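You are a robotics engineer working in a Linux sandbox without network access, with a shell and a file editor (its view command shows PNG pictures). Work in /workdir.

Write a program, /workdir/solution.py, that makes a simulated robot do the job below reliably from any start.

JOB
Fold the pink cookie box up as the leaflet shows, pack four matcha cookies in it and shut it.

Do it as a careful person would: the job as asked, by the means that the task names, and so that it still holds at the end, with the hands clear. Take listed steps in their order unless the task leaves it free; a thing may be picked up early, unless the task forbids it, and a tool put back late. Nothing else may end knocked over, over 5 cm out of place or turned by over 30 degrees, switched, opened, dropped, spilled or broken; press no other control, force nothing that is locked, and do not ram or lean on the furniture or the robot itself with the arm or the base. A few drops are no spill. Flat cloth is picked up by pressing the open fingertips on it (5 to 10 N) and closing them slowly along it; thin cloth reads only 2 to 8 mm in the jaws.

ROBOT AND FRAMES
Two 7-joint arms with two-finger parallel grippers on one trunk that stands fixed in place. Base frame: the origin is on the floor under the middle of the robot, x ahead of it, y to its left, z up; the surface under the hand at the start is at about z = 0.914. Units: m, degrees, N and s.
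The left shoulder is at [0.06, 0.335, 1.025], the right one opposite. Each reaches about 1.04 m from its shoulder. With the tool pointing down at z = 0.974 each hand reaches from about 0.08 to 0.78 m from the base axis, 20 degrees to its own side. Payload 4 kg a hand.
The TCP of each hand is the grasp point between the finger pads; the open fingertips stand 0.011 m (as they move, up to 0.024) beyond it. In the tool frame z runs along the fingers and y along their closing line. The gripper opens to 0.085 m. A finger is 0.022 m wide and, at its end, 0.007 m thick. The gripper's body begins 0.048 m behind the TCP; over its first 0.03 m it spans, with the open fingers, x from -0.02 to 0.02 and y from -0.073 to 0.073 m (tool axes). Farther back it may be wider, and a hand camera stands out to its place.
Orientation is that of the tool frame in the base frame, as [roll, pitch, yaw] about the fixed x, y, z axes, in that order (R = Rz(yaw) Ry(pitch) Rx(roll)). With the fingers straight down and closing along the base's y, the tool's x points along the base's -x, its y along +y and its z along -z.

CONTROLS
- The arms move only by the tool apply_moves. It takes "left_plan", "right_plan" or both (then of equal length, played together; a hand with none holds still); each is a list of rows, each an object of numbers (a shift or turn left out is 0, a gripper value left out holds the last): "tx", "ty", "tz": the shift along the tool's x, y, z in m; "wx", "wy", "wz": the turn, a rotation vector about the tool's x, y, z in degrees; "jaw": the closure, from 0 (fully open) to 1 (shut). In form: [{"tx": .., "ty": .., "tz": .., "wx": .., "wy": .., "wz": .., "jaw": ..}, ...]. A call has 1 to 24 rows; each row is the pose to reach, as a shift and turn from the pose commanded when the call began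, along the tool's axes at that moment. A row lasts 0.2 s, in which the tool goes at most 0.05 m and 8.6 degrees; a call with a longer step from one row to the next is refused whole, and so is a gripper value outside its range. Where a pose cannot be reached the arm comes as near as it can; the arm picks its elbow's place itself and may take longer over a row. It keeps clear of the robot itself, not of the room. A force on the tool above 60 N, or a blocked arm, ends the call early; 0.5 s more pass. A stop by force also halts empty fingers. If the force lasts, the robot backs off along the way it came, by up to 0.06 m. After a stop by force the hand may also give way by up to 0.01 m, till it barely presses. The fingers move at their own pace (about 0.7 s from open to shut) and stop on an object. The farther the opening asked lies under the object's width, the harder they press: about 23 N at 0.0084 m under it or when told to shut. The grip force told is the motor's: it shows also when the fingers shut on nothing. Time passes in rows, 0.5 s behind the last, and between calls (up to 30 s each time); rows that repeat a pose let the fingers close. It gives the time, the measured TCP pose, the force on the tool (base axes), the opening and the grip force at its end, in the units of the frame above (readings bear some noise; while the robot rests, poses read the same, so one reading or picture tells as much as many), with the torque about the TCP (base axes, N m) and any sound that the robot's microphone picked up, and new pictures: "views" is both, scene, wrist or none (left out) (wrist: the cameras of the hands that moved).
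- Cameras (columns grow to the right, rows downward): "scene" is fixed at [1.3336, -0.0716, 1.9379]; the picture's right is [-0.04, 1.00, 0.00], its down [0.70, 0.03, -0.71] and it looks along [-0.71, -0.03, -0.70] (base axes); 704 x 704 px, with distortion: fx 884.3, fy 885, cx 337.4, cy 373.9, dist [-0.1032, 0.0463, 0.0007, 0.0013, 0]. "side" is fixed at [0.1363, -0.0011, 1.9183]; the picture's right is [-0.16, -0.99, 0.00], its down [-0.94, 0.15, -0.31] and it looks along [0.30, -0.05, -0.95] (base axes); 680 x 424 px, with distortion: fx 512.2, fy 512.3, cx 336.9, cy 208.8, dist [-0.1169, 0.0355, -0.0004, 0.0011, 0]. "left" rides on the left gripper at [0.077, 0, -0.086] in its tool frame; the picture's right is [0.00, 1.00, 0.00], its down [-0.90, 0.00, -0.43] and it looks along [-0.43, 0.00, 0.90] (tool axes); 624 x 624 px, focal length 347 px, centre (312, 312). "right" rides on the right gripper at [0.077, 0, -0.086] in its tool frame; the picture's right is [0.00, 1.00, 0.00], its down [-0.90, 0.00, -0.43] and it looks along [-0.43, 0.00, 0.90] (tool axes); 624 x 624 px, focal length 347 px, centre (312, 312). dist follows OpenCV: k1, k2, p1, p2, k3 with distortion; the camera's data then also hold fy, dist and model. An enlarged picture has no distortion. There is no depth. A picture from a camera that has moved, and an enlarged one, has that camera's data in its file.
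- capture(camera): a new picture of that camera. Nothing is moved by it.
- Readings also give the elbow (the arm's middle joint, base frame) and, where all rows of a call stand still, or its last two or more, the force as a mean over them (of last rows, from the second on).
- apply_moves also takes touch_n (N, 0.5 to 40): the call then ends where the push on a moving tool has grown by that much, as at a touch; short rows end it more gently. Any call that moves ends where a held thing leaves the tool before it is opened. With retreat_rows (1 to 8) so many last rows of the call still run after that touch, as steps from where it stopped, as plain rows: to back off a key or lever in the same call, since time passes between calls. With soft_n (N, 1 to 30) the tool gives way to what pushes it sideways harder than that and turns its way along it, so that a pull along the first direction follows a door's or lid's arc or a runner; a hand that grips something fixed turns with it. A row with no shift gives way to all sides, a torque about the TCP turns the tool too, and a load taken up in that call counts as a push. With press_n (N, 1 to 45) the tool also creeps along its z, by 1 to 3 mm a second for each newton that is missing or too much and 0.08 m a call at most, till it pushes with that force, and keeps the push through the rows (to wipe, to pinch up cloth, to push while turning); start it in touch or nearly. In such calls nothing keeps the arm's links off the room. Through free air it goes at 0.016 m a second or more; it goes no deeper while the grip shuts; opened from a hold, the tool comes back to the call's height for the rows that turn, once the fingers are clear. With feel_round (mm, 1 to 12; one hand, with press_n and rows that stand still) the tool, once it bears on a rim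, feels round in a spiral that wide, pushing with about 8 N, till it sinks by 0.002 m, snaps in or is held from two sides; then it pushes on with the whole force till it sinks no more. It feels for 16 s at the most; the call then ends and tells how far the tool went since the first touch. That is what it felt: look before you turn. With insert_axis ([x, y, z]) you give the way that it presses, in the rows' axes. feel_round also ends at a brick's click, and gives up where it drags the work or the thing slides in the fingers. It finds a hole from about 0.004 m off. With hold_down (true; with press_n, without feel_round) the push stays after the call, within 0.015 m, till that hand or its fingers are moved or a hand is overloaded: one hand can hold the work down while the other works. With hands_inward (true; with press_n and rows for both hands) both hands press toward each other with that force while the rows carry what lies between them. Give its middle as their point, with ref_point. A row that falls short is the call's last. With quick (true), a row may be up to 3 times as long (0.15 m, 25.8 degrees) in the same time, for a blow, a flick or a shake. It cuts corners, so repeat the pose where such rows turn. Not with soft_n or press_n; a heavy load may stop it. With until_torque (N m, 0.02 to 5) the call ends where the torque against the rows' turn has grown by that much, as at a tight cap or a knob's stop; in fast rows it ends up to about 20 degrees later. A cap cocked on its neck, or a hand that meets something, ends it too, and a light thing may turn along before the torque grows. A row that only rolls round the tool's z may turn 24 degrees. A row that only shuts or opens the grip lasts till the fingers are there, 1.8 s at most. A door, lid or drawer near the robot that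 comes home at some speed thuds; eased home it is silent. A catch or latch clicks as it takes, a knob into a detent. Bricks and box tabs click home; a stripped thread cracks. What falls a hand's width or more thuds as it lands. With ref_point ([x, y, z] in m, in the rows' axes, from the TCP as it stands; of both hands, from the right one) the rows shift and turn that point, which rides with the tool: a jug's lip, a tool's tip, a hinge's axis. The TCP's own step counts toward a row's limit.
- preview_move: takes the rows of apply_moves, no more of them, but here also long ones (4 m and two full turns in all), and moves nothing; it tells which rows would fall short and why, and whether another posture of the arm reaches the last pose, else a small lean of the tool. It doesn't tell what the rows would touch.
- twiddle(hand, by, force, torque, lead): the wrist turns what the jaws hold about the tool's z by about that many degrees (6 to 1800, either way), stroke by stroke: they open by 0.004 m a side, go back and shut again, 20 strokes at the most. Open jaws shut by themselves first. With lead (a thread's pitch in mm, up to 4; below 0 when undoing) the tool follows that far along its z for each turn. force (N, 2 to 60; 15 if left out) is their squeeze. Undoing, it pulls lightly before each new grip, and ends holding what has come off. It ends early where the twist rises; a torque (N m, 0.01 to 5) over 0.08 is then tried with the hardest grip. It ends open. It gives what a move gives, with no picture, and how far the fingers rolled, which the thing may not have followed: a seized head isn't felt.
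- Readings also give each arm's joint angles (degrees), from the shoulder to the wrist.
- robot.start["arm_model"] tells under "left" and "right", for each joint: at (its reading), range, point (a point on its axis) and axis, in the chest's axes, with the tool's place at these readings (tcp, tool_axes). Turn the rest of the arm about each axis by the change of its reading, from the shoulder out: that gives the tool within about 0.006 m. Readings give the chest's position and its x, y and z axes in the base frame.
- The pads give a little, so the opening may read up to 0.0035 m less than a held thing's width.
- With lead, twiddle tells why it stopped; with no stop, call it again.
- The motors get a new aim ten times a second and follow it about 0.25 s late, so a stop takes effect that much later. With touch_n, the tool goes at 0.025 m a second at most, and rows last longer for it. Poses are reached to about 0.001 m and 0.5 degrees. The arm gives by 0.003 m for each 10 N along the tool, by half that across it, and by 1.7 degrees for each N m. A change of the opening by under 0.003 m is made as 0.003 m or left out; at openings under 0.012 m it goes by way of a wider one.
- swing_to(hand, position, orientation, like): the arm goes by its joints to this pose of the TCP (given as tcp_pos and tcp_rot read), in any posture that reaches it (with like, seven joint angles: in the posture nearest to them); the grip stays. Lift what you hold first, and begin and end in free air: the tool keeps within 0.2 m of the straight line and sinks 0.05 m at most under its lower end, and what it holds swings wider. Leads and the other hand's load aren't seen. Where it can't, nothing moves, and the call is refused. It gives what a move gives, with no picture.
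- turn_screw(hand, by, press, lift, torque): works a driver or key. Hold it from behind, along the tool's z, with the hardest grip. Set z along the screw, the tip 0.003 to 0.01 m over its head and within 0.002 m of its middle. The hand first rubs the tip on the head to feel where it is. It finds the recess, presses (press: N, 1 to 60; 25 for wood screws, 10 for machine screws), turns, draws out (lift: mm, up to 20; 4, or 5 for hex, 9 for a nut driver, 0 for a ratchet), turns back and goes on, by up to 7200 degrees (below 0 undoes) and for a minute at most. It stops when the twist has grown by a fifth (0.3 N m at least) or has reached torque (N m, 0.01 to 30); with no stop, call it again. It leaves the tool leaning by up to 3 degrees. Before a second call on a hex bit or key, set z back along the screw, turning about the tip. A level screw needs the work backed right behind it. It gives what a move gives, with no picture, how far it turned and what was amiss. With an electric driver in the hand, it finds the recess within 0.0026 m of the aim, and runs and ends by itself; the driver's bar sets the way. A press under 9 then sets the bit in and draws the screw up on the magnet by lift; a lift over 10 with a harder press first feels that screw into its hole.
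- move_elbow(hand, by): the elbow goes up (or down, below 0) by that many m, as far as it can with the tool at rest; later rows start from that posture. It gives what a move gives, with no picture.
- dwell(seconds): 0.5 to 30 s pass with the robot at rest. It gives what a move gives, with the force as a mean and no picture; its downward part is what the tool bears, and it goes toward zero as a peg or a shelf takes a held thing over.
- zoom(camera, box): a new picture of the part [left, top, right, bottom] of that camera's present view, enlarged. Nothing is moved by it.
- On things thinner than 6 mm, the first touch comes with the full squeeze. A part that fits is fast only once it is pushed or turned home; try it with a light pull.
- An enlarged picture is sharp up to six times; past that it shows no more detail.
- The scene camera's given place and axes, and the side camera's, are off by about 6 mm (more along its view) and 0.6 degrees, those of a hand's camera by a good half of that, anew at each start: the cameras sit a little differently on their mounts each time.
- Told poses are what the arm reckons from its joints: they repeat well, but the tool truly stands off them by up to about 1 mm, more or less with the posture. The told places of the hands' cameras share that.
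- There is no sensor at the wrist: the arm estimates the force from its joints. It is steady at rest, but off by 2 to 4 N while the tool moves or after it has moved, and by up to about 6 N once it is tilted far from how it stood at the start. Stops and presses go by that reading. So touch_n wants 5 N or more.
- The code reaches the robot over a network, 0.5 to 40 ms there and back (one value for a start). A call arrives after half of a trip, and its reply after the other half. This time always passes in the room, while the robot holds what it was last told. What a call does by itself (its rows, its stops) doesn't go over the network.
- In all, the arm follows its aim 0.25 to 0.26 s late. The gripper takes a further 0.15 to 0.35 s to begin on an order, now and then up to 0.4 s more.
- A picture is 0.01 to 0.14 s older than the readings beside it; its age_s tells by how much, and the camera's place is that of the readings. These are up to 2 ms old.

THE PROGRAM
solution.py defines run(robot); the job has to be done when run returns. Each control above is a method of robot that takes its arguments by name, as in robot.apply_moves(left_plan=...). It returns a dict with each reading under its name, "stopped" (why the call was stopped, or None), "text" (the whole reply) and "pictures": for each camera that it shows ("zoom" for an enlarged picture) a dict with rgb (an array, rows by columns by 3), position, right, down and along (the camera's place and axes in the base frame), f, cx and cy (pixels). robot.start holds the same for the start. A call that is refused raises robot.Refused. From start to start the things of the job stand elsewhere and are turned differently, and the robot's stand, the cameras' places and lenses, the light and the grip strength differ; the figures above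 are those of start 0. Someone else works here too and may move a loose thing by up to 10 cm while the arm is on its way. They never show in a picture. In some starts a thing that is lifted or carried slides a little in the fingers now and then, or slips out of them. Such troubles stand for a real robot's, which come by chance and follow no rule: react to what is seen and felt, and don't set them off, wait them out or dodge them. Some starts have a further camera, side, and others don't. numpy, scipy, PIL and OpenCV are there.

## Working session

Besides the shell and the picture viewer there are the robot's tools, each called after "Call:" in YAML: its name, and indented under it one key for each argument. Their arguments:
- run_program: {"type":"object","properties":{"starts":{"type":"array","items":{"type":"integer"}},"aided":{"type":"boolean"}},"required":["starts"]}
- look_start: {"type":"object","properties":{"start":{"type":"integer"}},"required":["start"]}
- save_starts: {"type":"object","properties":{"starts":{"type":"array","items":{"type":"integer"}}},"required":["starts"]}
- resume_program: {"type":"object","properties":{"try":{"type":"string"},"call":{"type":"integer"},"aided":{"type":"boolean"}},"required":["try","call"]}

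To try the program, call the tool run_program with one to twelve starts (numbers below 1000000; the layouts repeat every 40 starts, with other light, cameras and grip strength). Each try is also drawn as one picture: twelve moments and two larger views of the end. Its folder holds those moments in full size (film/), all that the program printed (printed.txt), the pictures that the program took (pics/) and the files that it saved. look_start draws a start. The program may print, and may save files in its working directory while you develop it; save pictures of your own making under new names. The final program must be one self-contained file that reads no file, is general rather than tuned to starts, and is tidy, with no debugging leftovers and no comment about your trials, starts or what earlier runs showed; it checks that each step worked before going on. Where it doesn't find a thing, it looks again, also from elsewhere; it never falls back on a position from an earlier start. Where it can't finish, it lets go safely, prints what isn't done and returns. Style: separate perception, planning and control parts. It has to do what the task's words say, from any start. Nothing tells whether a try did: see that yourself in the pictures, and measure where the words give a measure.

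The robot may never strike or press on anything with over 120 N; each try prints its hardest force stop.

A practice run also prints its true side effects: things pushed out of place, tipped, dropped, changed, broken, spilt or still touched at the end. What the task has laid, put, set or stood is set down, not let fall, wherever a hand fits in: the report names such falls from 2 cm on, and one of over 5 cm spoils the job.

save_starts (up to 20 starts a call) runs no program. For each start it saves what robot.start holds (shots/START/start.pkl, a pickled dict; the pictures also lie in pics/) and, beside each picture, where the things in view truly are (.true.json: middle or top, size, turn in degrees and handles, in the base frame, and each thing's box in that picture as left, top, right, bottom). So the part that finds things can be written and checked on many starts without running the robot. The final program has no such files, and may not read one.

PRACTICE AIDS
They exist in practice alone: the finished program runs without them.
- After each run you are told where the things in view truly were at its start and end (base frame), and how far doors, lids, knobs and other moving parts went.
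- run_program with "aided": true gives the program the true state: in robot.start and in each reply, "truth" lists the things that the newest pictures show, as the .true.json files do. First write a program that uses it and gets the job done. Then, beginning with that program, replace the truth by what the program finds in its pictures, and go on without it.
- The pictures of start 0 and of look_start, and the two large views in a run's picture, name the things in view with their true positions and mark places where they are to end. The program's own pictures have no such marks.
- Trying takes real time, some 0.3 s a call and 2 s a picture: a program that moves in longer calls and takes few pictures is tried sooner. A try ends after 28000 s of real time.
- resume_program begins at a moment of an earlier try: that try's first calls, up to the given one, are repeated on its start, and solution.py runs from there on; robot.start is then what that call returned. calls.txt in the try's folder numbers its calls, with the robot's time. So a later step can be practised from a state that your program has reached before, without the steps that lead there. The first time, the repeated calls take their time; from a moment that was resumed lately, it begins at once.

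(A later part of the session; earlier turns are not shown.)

View /tmp/a.png

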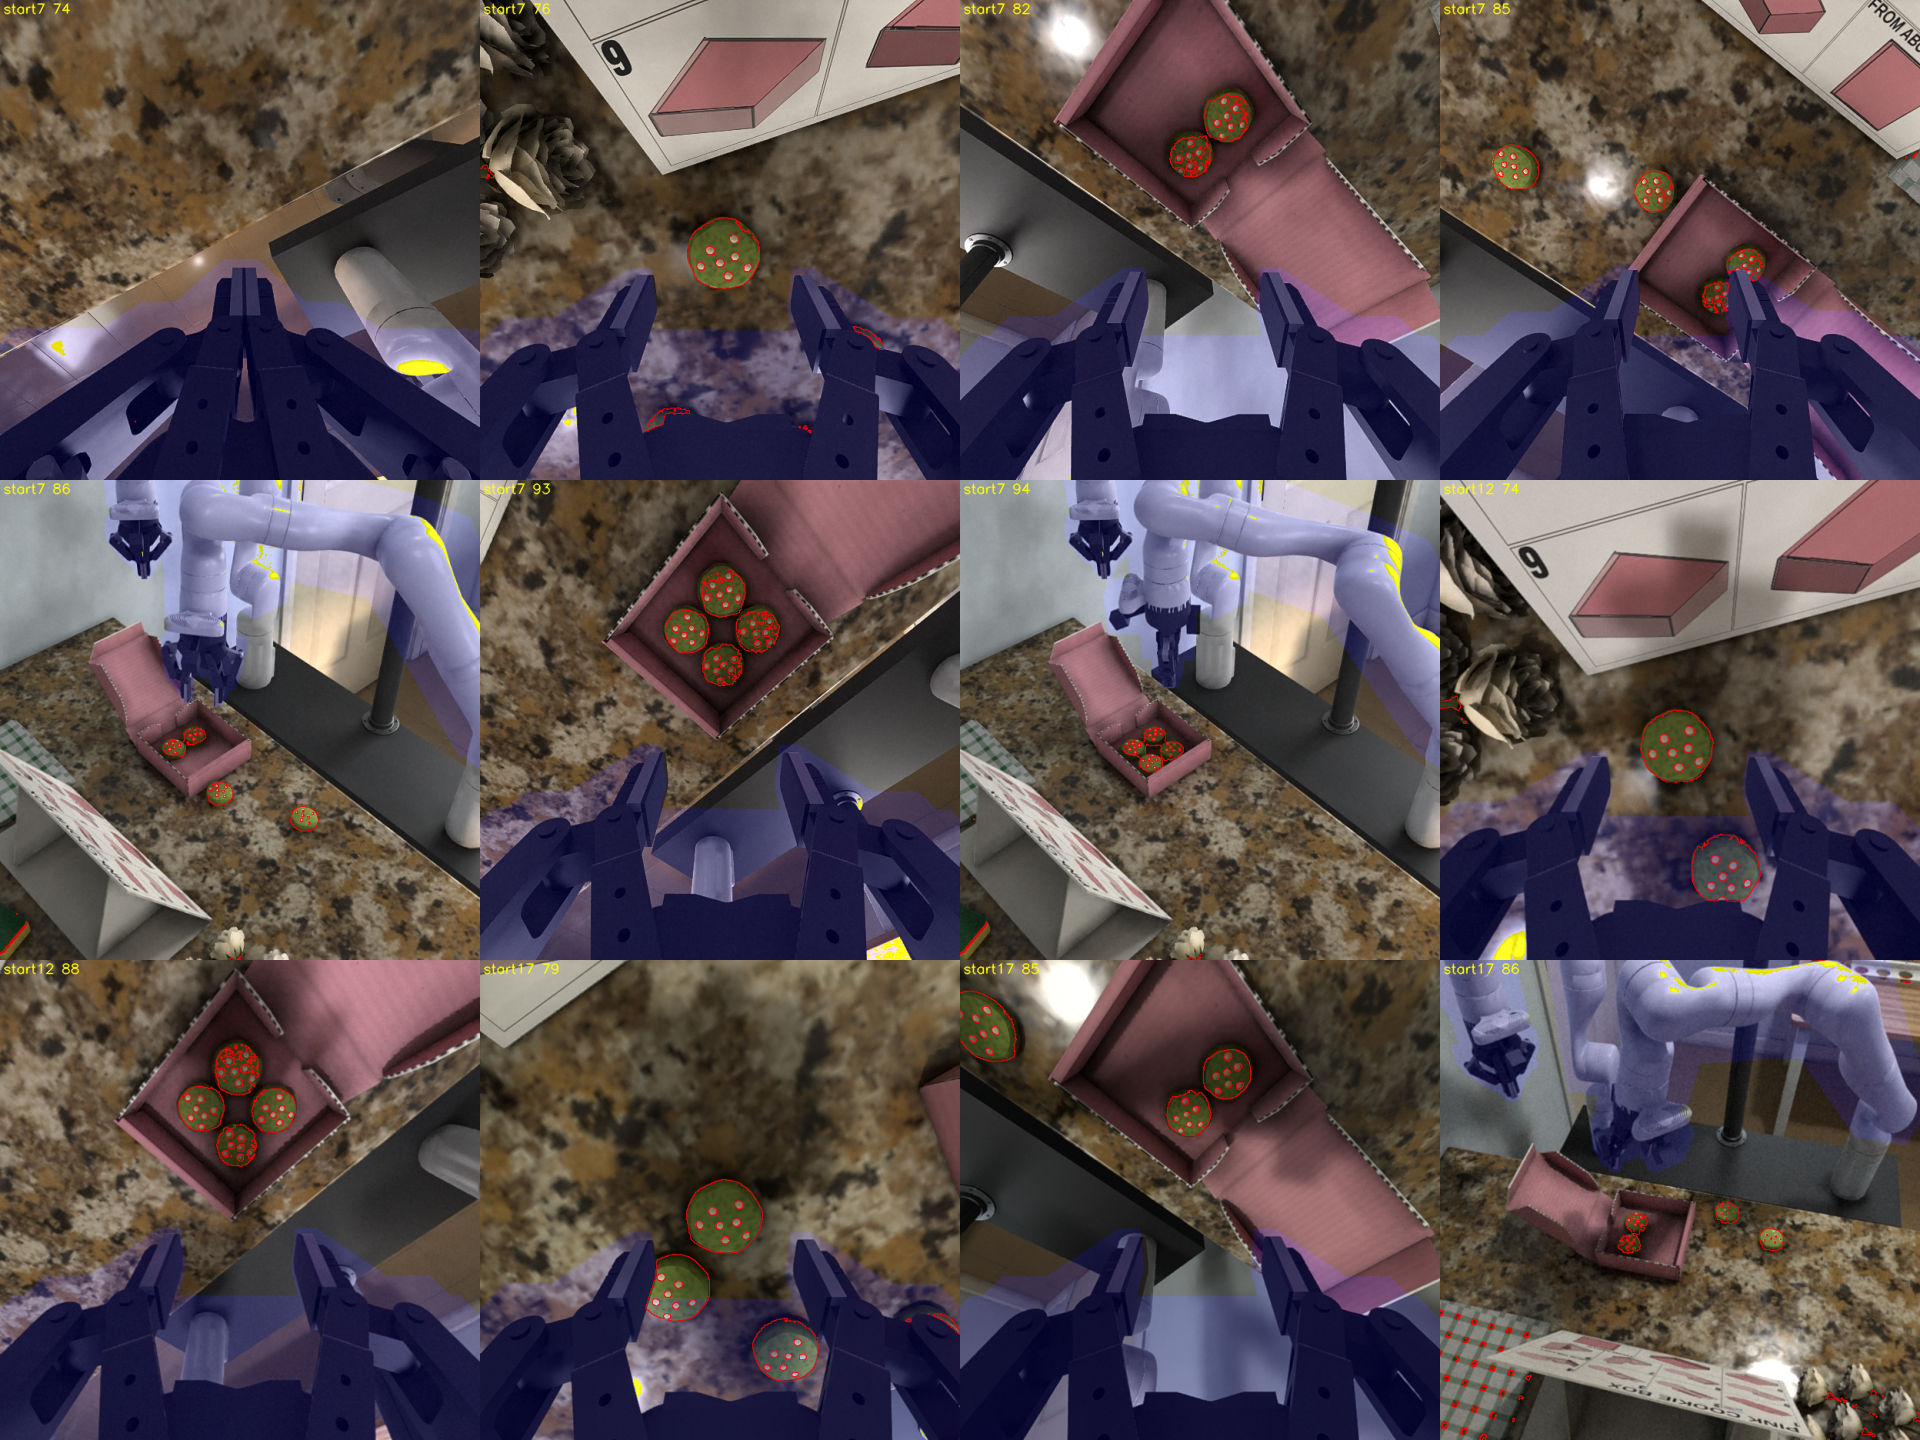

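```bash
cd /workdir && ls && wc -l src/*.py dev/*.py && cat src/a_model.py
```

```text
__pycache__
build.sh
dev
ed.py
ed2.py
geo.py
kin.py
last.sh
mk.sh
pics
rect.py
resume.py
runs
sh.py
shots
solution.py
src
start0
tools_sheet.py
tr.py
v
   246 src/a_model.py
   289 src/b_perception.py
   345 src/c_plan.py
   171 src/d_control.py
   525 src/e_job.py
    24 dev/data.py
    29 dev/extra.py
    57 dev/hooks.py
   282 dev/lib.py
   110 dev/mock.py
    23 dev/oracle.py
    21 dev/per.py
    25 dev/seq.py
     7 dev/seqstat.py
    10 dev/showfit.py
    11 dev/top.py
    14 dev/track_test.py
  2189 total
"""Fold the pink cookie box, pack four matcha cookies in it and shut it.

Lengths are in mm and angles in degrees. The box frame lies on the counter under the middle
of the box's base, with Y toward the front wall (the lid is at -Y) and Z up. The "near" panels
are at -X, the "far" ones at +X.

Parts: geometry and models, perception, planning, control, and the job that joins them.
"""
import re
from copy import copy
from dataclasses import dataclass, field, replace
from itertools import product
from typing import NamedTuple, Optional

import cv2
import numpy as np
from scipy.spatial import ConvexHull
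from scipy.spatial.transform import Rotation

LEFT, RIGHT = "left", "right"
COUNTER_Z = 914.0


class JobError(Exception):
    """A step can't be done."""


# ======================================================================================
# Geometry and models
# ======================================================================================

def sin(angle):
    return np.sin(np.radians(angle))


def cos(angle):
    return np.cos(np.radians(angle))


def turn(vector):
    """Rotation matrix of a rotation vector."""
    return cv2.Rodrigues(np.radians(np.asarray(vector, float)))[0]


def turn_vector(rotation):
    return Rotation.from_matrix(rotation).as_rotvec(degrees=True)


def frame(rotation=np.eye(3), origin=(0, 0, 0)):
    result = np.eye(4)
    result[:3, :3], result[:3, 3] = rotation, origin
    return result


def shift(x=0.0, y=0.0, z=0.0):
    return frame(origin=(x, y, z))


def turn_about(point, vector):
    rotation = turn(vector)
    return frame(rotation, np.asarray(point) - rotation @ point)


def inverse(pose):
    return frame(pose[:3, :3].T, -pose[:3, :3].T @ pose[:3, 3])


def apply(pose, points):
    return np.asarray(points, float) @ pose[:3, :3].T + pose[:3, 3]


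def block(xs, ys, zs):
    """The corners of an axis-parallel block."""
    return np.array([(x, y, z) for x in xs for y in ys for z in zs], float)


# ---- The box -------------------------------------------------------------------------

CARD = 3.0                  # thickness; the creases hinge at half of it
HALF_X, HALF_Y = 76.5, 81.6
WALL, LID, FLAP, WING = 50.0, 153.0, 38.5, 42.3
EAR_Y, WING_X = 78.3, 71.7
WALL_TOP, INNER_WALL = 6.6, 47.3
LID_Y = HALF_Y + WALL
FLAP_Y = LID_Y + LID
COOKIE_RADIUS, COOKIE_HEIGHT = 25.0, 18.0


class Panel(NamedTuple):
    parent: Optional[str]
    hinge: tuple            # a point of its crease on the flat blank
    outward: tuple          # the way it extends from there
    outline: list           # its corners on the flat blank, from one end of the crease to the other

    @property
    def axis(self):
        """The axis that folds the panel up and inward."""
        return np.array([self.outward[1], -self.outward[0], 0.0])


def _panels():
    def strip(parent, y0, y1, half):
        return Panel(parent, (0, y0), (0, np.sign(y0)), mirrored([(half, y0), (half, y1)]))

    def mirrored(half):
        return [(-x, y) for x, y in half] + half[::-1]

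    top_y = LID_Y + WALL_TOP
    panels = {
        "base": Panel(None, (0, 0), (0, 1), mirrored([(HALF_X, -HALF_Y), (HALF_X, HALF_Y)])),
        "front wall": strip("base", HALF_Y, LID_Y, 77.7),
        "wall top": strip("front wall", LID_Y, top_y, 73.8),
        "inner wall": Panel("wall top", (0, top_y), (0, 1), mirrored(
            [(73.7, top_y), (70.8, 186), (59.5, 186), (58, 189), (25, 189), (23.5, 186)])),
        "back wall": strip("base", -HALF_Y, -LID_Y, HALF_X),
        "lid": strip("back wall", -LID_Y, -FLAP_Y, WING_X),
        "flap": Panel("lid", (0, -FLAP_Y), (0, -1), mirrored([(67.5, -FLAP_Y), (55.8, -326)])),
    }
    side = [(HALF_X, -EAR_Y), (HALF_X + WALL, -EAR_Y), (HALF_X + WALL, EAR_Y), (HALF_X, EAR_Y)]
    wing = [(WING_X, -138), (84, -142.3), (93, -150), (104, -165.2), (114, -184), (114, -261.8), (WING_X, -277.8)]
    for name, sx in (("near", -1), ("far", 1)):
        panels[f"{name} side"] = Panel("base", (sx * HALF_X, 0), (sx, 0), [(sx * x, y) for x, y in side])
        panels[f"{name} wing"] = Panel("lid", (sx * WING_X, 0), (sx, 0), [(sx * x, y) for x, y in wing])
        for end, sy, tip in (("front", 1, 137.5), ("back", -1, 136.2)):
            ear = [(79.3, EAR_Y), (79.3, tip), (114.5, tip), (124.5, tip - 20), (124.5, EAR_Y)]
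            panels[f"{name} {end} ear"] = Panel(f"{name} side", (0, sy * EAR_Y), (0, sy),
                                                [(sx * x, sy * y) for x, y in ear])
    return panels


PANELS = _panels()          # parents come before their children
EARS = [name for name in PANELS if name.endswith(" ear")]


@dataclass(frozen=True)
class Box:
    """Where the box lies and how far each crease is folded."""
    x: float
    y: float
    yaw: float
    folds: dict = field(default_factory=dict)
    tipped: bool = False    # the lid is held flat, so that the back crease lifts the tray

    def __getitem__(self, panel):
        return self.folds.get(panel, 0.0)

    def folded(self, folds):
        return replace(self, folds={**self.folds, **folds})

    def moved(self, dx, dy, dyaw):
        return replace(self, x=self.x + dx, y=self.y + dy, yaw=self.yaw + dyaw)

    @property
    def frame(self):
        return frame(turn((0, 0, self.yaw)), (self.x, self.y, COUNTER_Z))

    def panel_frames(self):
        """For each panel, the motion from its place on the flat blank to its place in the box frame."""
        def crease(name):
            panel = PANELS[name]
            return turn_about((*panel.hinge, CARD / 2), panel.axis * self[name])

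        frames = {"base": inverse(crease("back wall")) if self.tipped else np.eye(4)}
        for name, panel in PANELS.items():
            if panel.parent:
                frames[name] = frames[panel.parent] @ crease(name)
        return frames

    def panel_corners(self):
        """The corners of each panel in the base frame."""
        return {name: apply(self.frame @ pose, [(x, y, CARD / 2) for x, y in PANELS[name].outline])
                for name, pose in self.panel_frames().items()}


# ---- The robot -----------------------------------------------------------------------

MAX_OPENING = 85.0
PAD_WIDTH, PAD_THICKNESS = 22.0, 7.0
FINGERS_DOWN = np.diag([-1.0, 1.0, -1.0])


def finger_length(opening):
    """How far the fingertips stand beyond the TCP; they swing on links as the jaws close."""
    return np.sqrt(57.5 ** 2 - (opening / 2 - 5.7) ** 2) - 33.4


def hand_blocks(opening):
    """Convex parts that enclose a gripper, in its tool frame; the camera is the last."""
    tip, half = finger_length(opening), opening / 2
    parts = []
    for side in (-1, 1):
        knuckle = block((-14, 14), (side * half, side * (half + 31)), (tip - 51,))
        parts.append(np.vstack([block((-11, 11), (side * half, side * (half + PAD_THICKNESS)), (tip,)), knuckle]))
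        parts.append(np.vstack([block((-20, 20), (side * half, side * (half + 31)), (tip - 42, tip - 51)),
                                block((-20, 20), (side * 8, side * 62), (-65, -90))]))
    return parts + [block((-38, 38), (-43, 43), (-48, -150)), block((0, 95), (-25, 25), (-86, -150))]


class ArmModel:
    """Kinematics of one arm, from the model that the robot gives of itself."""

    def __init__(self, start, hand):
        model = start["arm_model"][hand]
        chest = frame(np.array(start["chest axes"]).T, np.array(start["chest position"]) * 1000)
        self.reference = np.array(model["at"])
        self.limits = np.array(model["range"])
        self.points = apply(chest, np.array(model["point"]) * 1000)
        axes = np.array(model["axis"]) @ chest[:3, :3].T
        self.axes = axes / np.linalg.norm(axes, axis=1, keepdims=True)
        axes = Rotation.from_matrix(np.array(model["tool_axes"]).T).as_matrix()
        self.tool = chest @ frame(axes, np.array(model["tcp"]) * 1000)

    def forward(self, angles):
        """The tool's pose, and each joint's place and axis."""
        motion, points, axes = np.eye(4), [], []
        for point, axis, change in zip(self.points, self.axes, angles - self.reference):
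            points.append(apply(motion, point))
            axes.append(motion[:3, :3] @ axis)
            motion = motion @ turn_about(point, axis * change)
        return motion @ self.tool, np.array(points), np.array(axes)

    def posture(self, pose, swivel):
        """Elbow-up joint angles for a pose with the third joint at `swivel`, or None if out of reach."""
        toward = pose[:2, 3] - self.points[0, :2]
        heading = np.degrees(np.arctan2(toward[1], toward[0])) * self.axes[0, 2]
        angles = np.array([heading, 25.0, swivel, 80.0, 0.0, 75.0, 0.0])
        tool, _, axes = self.forward(angles)
        across = tool[:3, :3].T @ pose[:3, 0]
        angles[6] = np.degrees(np.arctan2(across[1], across[0])) * np.sign(axes[6] @ tool[:3, 2])
        free = [0, 1, 3, 4, 5, 6]
        for _ in range(40):
            tool, points, axes = self.forward(angles)
            error = np.r_[pose[:3, 3] - tool[:3, 3], turn_vector(pose[:3, :3] @ tool[:3, :3].T)]
            if np.abs(error).max() < 0.05:
                angles = (angles + 180) % 360 - 180
                inside = np.all((angles > self.limits[:, 0] + 3) & (angles < self.limits[:, 1] - 3))
                return angles if inside else None
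            jacobian = np.vstack([np.radians(np.cross(axes, tool[:3, 3] - points)).T, axes.T])
            change = np.linalg.lstsq(jacobian[:, free], error, rcond=1e-4)[0]
            angles[free] += change * min(1.0, 15 / np.abs(change).max())
        return None

    def reaches(self, pose):
        """Whether the pose can be taken with the elbow bent and the wrist clear of its stops."""
        angles = self.posture(pose, 0)
        return angles is not None and angles[3] > 28 and abs(angles[5]) < 108 and abs(angles[6]) < 160
```

```bash
cd /workdir && cat src/b_perception.py
```

```text
# ======================================================================================
# Perception
# ======================================================================================

NEAREST = 20.0              # what lies nearer to a camera isn't drawn


class View:
    """A picture, where its camera was, and which of its pixels the arms leave free."""

    def __init__(self, camera, picture, arm_parts, mount):
        self.camera = camera
        self.focal = np.array([picture["f"], picture.get("fy", picture["f"])])
        self.centre = np.array([picture["cx"], picture["cy"]]) - 0.5
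        axes = Rotation.from_matrix(np.array([picture["right"], picture["down"], picture["along"]]).T)
        self.pose = frame(axes.as_matrix(), np.array(picture["position"]) * 1000) @ mount
        self.rgb = np.asarray(picture["rgb"], np.float32)
        if picture.get("dist") is not None:
            lens = np.vstack([np.c_[np.diag(self.focal), self.centre], (0, 0, 1)])
            self.rgb = cv2.undistort(self.rgb, lens, np.array(picture["dist"]))
        # Ratios of colours stay the same in the shade, and magenta does under warm or cold light, too.
        red, green, blue = cv2.split(np.log(cv2.GaussianBlur(self.rgb, (0, 0), 0.7) + 8))
        self.pink = np.clip((red + blue - 2 * green - 0.07) / 0.24, 0, 1)
        self.matcha = np.float32((green - red > 0.03) & (green - blue > 0.3) & (red > blue))
        free = np.ones(self.pink.shape, np.uint8)
        for part in arm_parts:
            if np.any(ConvexHull(part).equations @ self.pose[:, 3] > 0):
                self._hide(free, part)
        self.free = cv2.erode(free, np.ones((7, 7), np.uint8))
        self.coarse = cv2.resize((self.pink - 0.5) * self.free, None, fx=1 / 8, fy=1 / 8, interpolation=cv2.INTER_AREA)

    @property
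    def on_hand(self):
        return self.camera in (LEFT, RIGHT)

    def moved(self, motion):
        other = copy(self)
        other.pose = self.pose @ motion
        return other

    def project(self, points):
        """Pixels and depths of points in the base frame."""
        local = (points - self.pose[:3, 3]) @ self.pose[:3, :3]
        return local[..., :2] / np.maximum(local[..., 2:], NEAREST) * self.focal + self.centre, local[..., 2]

    def rays(self, pixels):
        return (pixels - self.centre) / self.focal @ self.pose[:3, :2].T + self.pose[:3, 2]

    def _hide(self, mask, corners):
        """Clear the pixels that a convex body covers."""
        depth = self.project(corners)[1] - NEAREST
        ahead, behind = depth > 0, depth <= 0
        if ahead.any():
            share = (depth[ahead, None] / (depth[ahead, None] - depth[behind]))[..., None]
            cuts = corners[ahead, None] * (1 - share) + corners[behind] * share
            pixels = self.project(np.vstack([corners[ahead], cuts.reshape(-1, 3)]))[0]
            cv2.fillConvexPoly(mask, cv2.convexHull(np.int32(pixels)), 0)


def sample(image, pixels):
    """The image's values at a 2-D array of pixels; 0 outside it."""
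    if not pixels.size:
        return np.zeros(pixels.shape[:2])
    return cv2.remap(image, np.float32(pixels), None, cv2.INTER_LINEAR)


# ---- The box's contour

def _slabs():
    """The planes (a, b, c, d) that bound each panel on the flat blank, and which of them are pink.

    The faces and the creases are; the cut edges are pale.
    """
    planes, pink = np.tile([0.0, 0, -1, 0], (len(PANELS), 9, 1)), np.ones((len(PANELS), 9), bool)
    planes[:, 1] = (0, 0, 1, -CARD)
    for number, (name, panel) in enumerate(PANELS.items()):
        creases = [other for other in PANELS.values() if other.parent and (other is panel or other.parent == name)]
        for side, (a, b, d) in enumerate(ConvexHull(panel.outline).equations[:7], 2):
            planes[number, side] = (a, b, 0, d)
            pink[number, side] = any(abs(np.dot((a, b), other.outward)) > 0.99
                                     and abs(np.dot((a, b), other.hinge) + d) < 0.1 for other in creases)
    return planes, pink


def _rims():
    """Points every 5 mm round both faces of each panel: its number, the point, and the rim's way."""
    rims = []
    for number, panel in enumerate(PANELS.values()):
        corners = np.array(panel.outline, float)
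        for start, end in zip(corners, np.roll(corners, -1, axis=0)):
            length = np.linalg.norm(end - start)
            for share, z in product((np.arange(length // 5) + 0.5) / max(1, length // 5), (0, CARD)):
                rims.append((number, (*start + share * (end - start), z), (*(end - start) / length, 0)))
    return map(np.array, zip(*rims))


SLAB_PLANES, SLAB_PINK = _slabs()
RIM_PANEL, RIM_POINT, RIM_ALONG = _rims()
CLEAR = 0.4                 # the least drop in pinkness that makes an edge


def panel_poses(box):
    return box.frame @ np.array(list(box.panel_frames().values()))


def rim_points(poses, rims=slice(None)):
    poses = poses[RIM_PANEL[rims]]
    return np.einsum("nij,nj->ni", poses[:, :3, :3], RIM_POINT[rims]) + poses[:, :3, 3]


def cast(poses, eye, rays, farthest=1e6):
    """For each ray, the number of the panel that it meets first, or -1, and whether it meets pink."""
    normals = SLAB_PLANES[..., :3] @ poses[:, :3, :3].transpose(0, 2, 1)
    heights = np.float32(normals @ (eye - poses[:, :3, 3])[..., None] + SLAB_PLANES[..., 3:])
    descents = np.float32(normals) @ np.float32(-rays.T) + 1e-9
    reaches = heights / descents
    entries = np.where(descents > 0, reaches, 0)
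    entry, leaving = entries.max(axis=1), np.where(descents > 0, farthest, reaches).min(axis=1)
    entry[entry >= leaving] = np.inf
    first, ray = entry.argmin(axis=0), np.arange(len(rays))
    met = np.isfinite(entry[first, ray])
    return np.where(met, first, -1), met & SLAB_PINK[first, entries[first, :, ray].argmax(axis=1)]


class Contour(NamedTuple):
    """Places where a view should show the pink end: against the room, or at a pale cut edge."""
    rims: np.ndarray        # which of the rim points they are
    pixels: np.ndarray
    normals: np.ndarray     # in the picture, away from the pink
    scale: np.ndarray       # pixels a mm

    def part(self, chosen):
        return Contour(*(values[chosen] for values in self))


def contour(poses, view):
    def probe(distance):
        return cast(poses, view.pose[:3, 3], view.rays(line.pixels + line.normals * distance))

    points = rim_points(poses)
    pixels, depth = view.project(points)
    along = view.project(points + np.einsum("nij,nj->ni", poses[RIM_PANEL, :3, :3], RIM_ALONG))[0] - pixels
    length = np.linalg.norm(along, axis=1) + 1e-9
    line = Contour(np.arange(len(points)), pixels, along[:, ::-1] * (-1, 1) / length[:, None], view.focal[0] / depth)
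    line = line.part((depth > NEAREST) & (length > 0.3 * line.scale) & (sample(view.free, pixels[None])[0] > 0))
    (one, one_pink), (other, other_pink) = probe(-0.2), probe(0.2)
    line.normals[other_pink] *= -1
    line = line.part((one_pink != other_pink) & ((one == RIM_PANEL[line.rims]) | (other == RIM_PANEL[line.rims])))
    return line.part(probe(-3)[1] & ~probe(1.5 + line.scale[:, None] / 2)[1])


def find_edges(view, line, reach):
    """For each contour point: how many pixels farther out the pink ends, and how clearly."""
    offsets = np.arange(-reach - 1.5, reach + 1.6, 0.5)
    pixels = line.pixels[:, None] + line.normals[:, None] * offsets[:, None]
    pink, free = sample(view.pink, pixels), sample(view.free, pixels)
    drop, middles = (pink[:, :-6] - pink[:, 6:]) * free[:, :-6] * free[:, 6:], offsets[3:-3]
    best = np.argmax(drop * (1 - 0.4 * np.abs(middles) / reach), axis=1)
    near = np.maximum(drop, 0) ** 2 * (np.abs(middles - middles[best, None]) <= 2) + 1e-9
    return near @ middles / near.sum(axis=1), drop[np.arange(len(best)), best]


def agreement(box, views, reach):
    """How many contour points have an edge within `reach` pixels, less most of those that have none."""
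    poses, total = panel_poses(box), 0.0
    for view in views:
        offsets, clearness = find_edges(view, contour(poses, view), reach)
        total += np.sum(np.clip(clearness / CLEAR - 0.5, 0, 1) * (1 - 0.4 * (offsets / reach) ** 2) - 0.4)
    return total


# ---- Finding the box

def overlap(corners, views):
    """How much more pink than other pixels the panels with these corners cover."""
    total = 0.0
    for view in views:
        mask = np.zeros(view.coarse.shape, np.uint8)
        for outline in np.int32(view.project(corners)[0] * 2 - 7):
            cv2.fillPoly(mask, [outline], 1, shift=4)
        total += view.coarse[mask > 0].sum()
    return total


def search_place(box, views, reach):
    """The place within `reach` where the box covers the most pink, sought on ever finer grids."""
    outlines = replace(box, x=0, y=0, yaw=0).panel_corners().values()
    most = max(map(len, outlines))
    corners = np.array([np.pad(outline, ((0, most - len(outline)), (0, 0)), "edge") for outline in outlines])
    corners -= (0, 0, COUNTER_Z)
    best, step = [box], reach / 3
    while step > 1.5:
        grid = np.arange(-3, 4) if best[0] is box else np.arange(-1, 2)
        places = [place.moved(x, y, yaw / 4) for place in best for x, y, yaw in block(*[grid * step] * 3)]
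        best = sorted(places, key=lambda place: -overlap(apply(place.frame, corners), views))[:4]
        step *= 0.65
    return best[0]


def search_fold(box, views, panel, expected, reach):
    """The box with the panel at the angle that suits the views best; a tie goes to the expected one."""
    length = np.ptp(np.array(PANELS[panel].outline) @ PANELS[panel].outward)
    step = 1.5 if panel == "back wall" else min(4.0, 200 / length)
    angles = np.arange(-24 if panel in EARS else 0, 125, step)
    scores = [agreement(box.folded({panel: angle}), views, reach) - 8 * np.tanh(((angle - expected) / 20) ** 2)
              for angle in angles]
    return box.folded({panel: angles[np.argmax(scores)]})


class Fit(NamedTuple):
    box: Box
    views: list             # with their cameras where they suit the box
    mounts: dict            # the correction of each camera's place on its mount
    doubt: dict             # how far "x", "y", "yaw" and each fold may still be off
    matched: np.ndarray     # for each view, how many contour points lie on an edge,
    expected: np.ndarray    # of how many

    def share(self, views=slice(None)):
        return self.matched[views].sum() / (self.expected[views].sum() + 1)


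def fit(box, views, spreads, reaches, mount_spreads=None):
    """Move the box, its folds and the cameras till the contour lies on the edges in the views.

    `spreads` tells how far "x", "y", "yaw" and the folds may be off, and `reaches` how many
    pixels away edges are sought in each round.
    """
    mount_spreads = mount_spreads or {}
    slack = [np.full(3, (0.8 if mount_spreads else 0.4) if view.on_hand else 1.5) for view in views]
    parts = [list(spreads.values()), *slack, *mount_spreads.values()]
    sigmas = np.concatenate(parts)

    def state(change):
        values, *shifts = np.split(change * sigmas, np.cumsum([len(part) for part in parts])[:-1])
        values = dict(zip(spreads, values))
        moved = box.moved(values.pop("x"), values.pop("y"), values.pop("yaw"))
        mounts = {camera: frame(turn(v[3:]), v[:3]) for camera, v in zip(mount_spreads, shifts[len(views):])}
        return (moved.folded({name: box[name] + value for name, value in values.items()}),
                [view.moved(mounts.get(view.camera, np.eye(4)) @ shift(*v)) for view, v in zip(views, shifts)], mounts)

    def across(change, lines):
        moved, seen, _ = state(change)
        poses = panel_poses(moved)
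        return np.concatenate([(view.project(rim_points(poses, line.rims))[0] * line.normals).sum(axis=1)
                               for view, line in zip(seen, lines)])

    change, unit = np.zeros(len(sigmas)), np.eye(len(sigmas))
    for reach in reaches:
        moved, seen, _ = state(change)
        lines = [contour(panel_poses(moved), view) for view in seen]
        offsets, clearness = map(np.concatenate, zip(*map(find_edges, seen, lines, [reach] * len(seen))))
        noise = 0.6 + 0.5 * np.concatenate([line.scale for line in lines])
        slopes = (np.array([across(change + step, lines) for step in unit / 100]) - across(change, lines)) * 100
        step = np.zeros(len(change))
        for width in np.geomspace(reach, reach / 4, 8):
            misfit = (step @ slopes - offsets) / np.maximum(width, noise)
            weights = np.clip(clearness / CLEAR - 0.6, 0, 1) / (2 * noise * (1 + misfit ** 2)) ** 2
            knowledge = slopes * weights @ slopes.T + unit
            step = np.linalg.solve(knowledge, slopes * weights @ offsets - change)
        change = change + step
    on_edge = (clearness > CLEAR) & (np.abs(step @ slopes - offsets) < 1.7 * noise)
    expected = np.array([len(line.rims) for line in lines])
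    matched = np.array([part.sum() for part in np.split(on_edge, np.cumsum(expected)[:-1])])
    doubt = dict(zip(spreads, np.sqrt(np.diag(np.linalg.inv(knowledge))) * sigmas))
    return Fit(*state(change), doubt, matched, expected)


def follow_box(box, views, changed):
    """Fit a box that lies about as given, but for the folds that have just been changed."""
    expected = box
    for reach, reaches in ((6, (14, 8, 4)), (3, (6, 3, 3))):
        for panel in changed:
            box = search_fold(box, views, panel, expected[panel], reach)
        spreads = {"x": 4, "y": 4, "yaw": 1.5}
        spreads.update({panel: 8 if panel in changed else 4 for panel in PANELS if box[panel] or panel in changed})
        result = fit(replace(expected, folds=box.folds) if reach == 6 else box, views, spreads, reaches)
        box = result.box
    return result


class Counter(NamedTuple):
    """The free strip of the counter, from its near edge to the things that stand at the back."""
    edge: float
    back: float

    def room_behind(self, points):
        """How far points stay in front of the leaflet, which leans away."""
        return self.back + 0.2 * (points[:, 2] - COUNTER_Z) - points[:, 0]
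```

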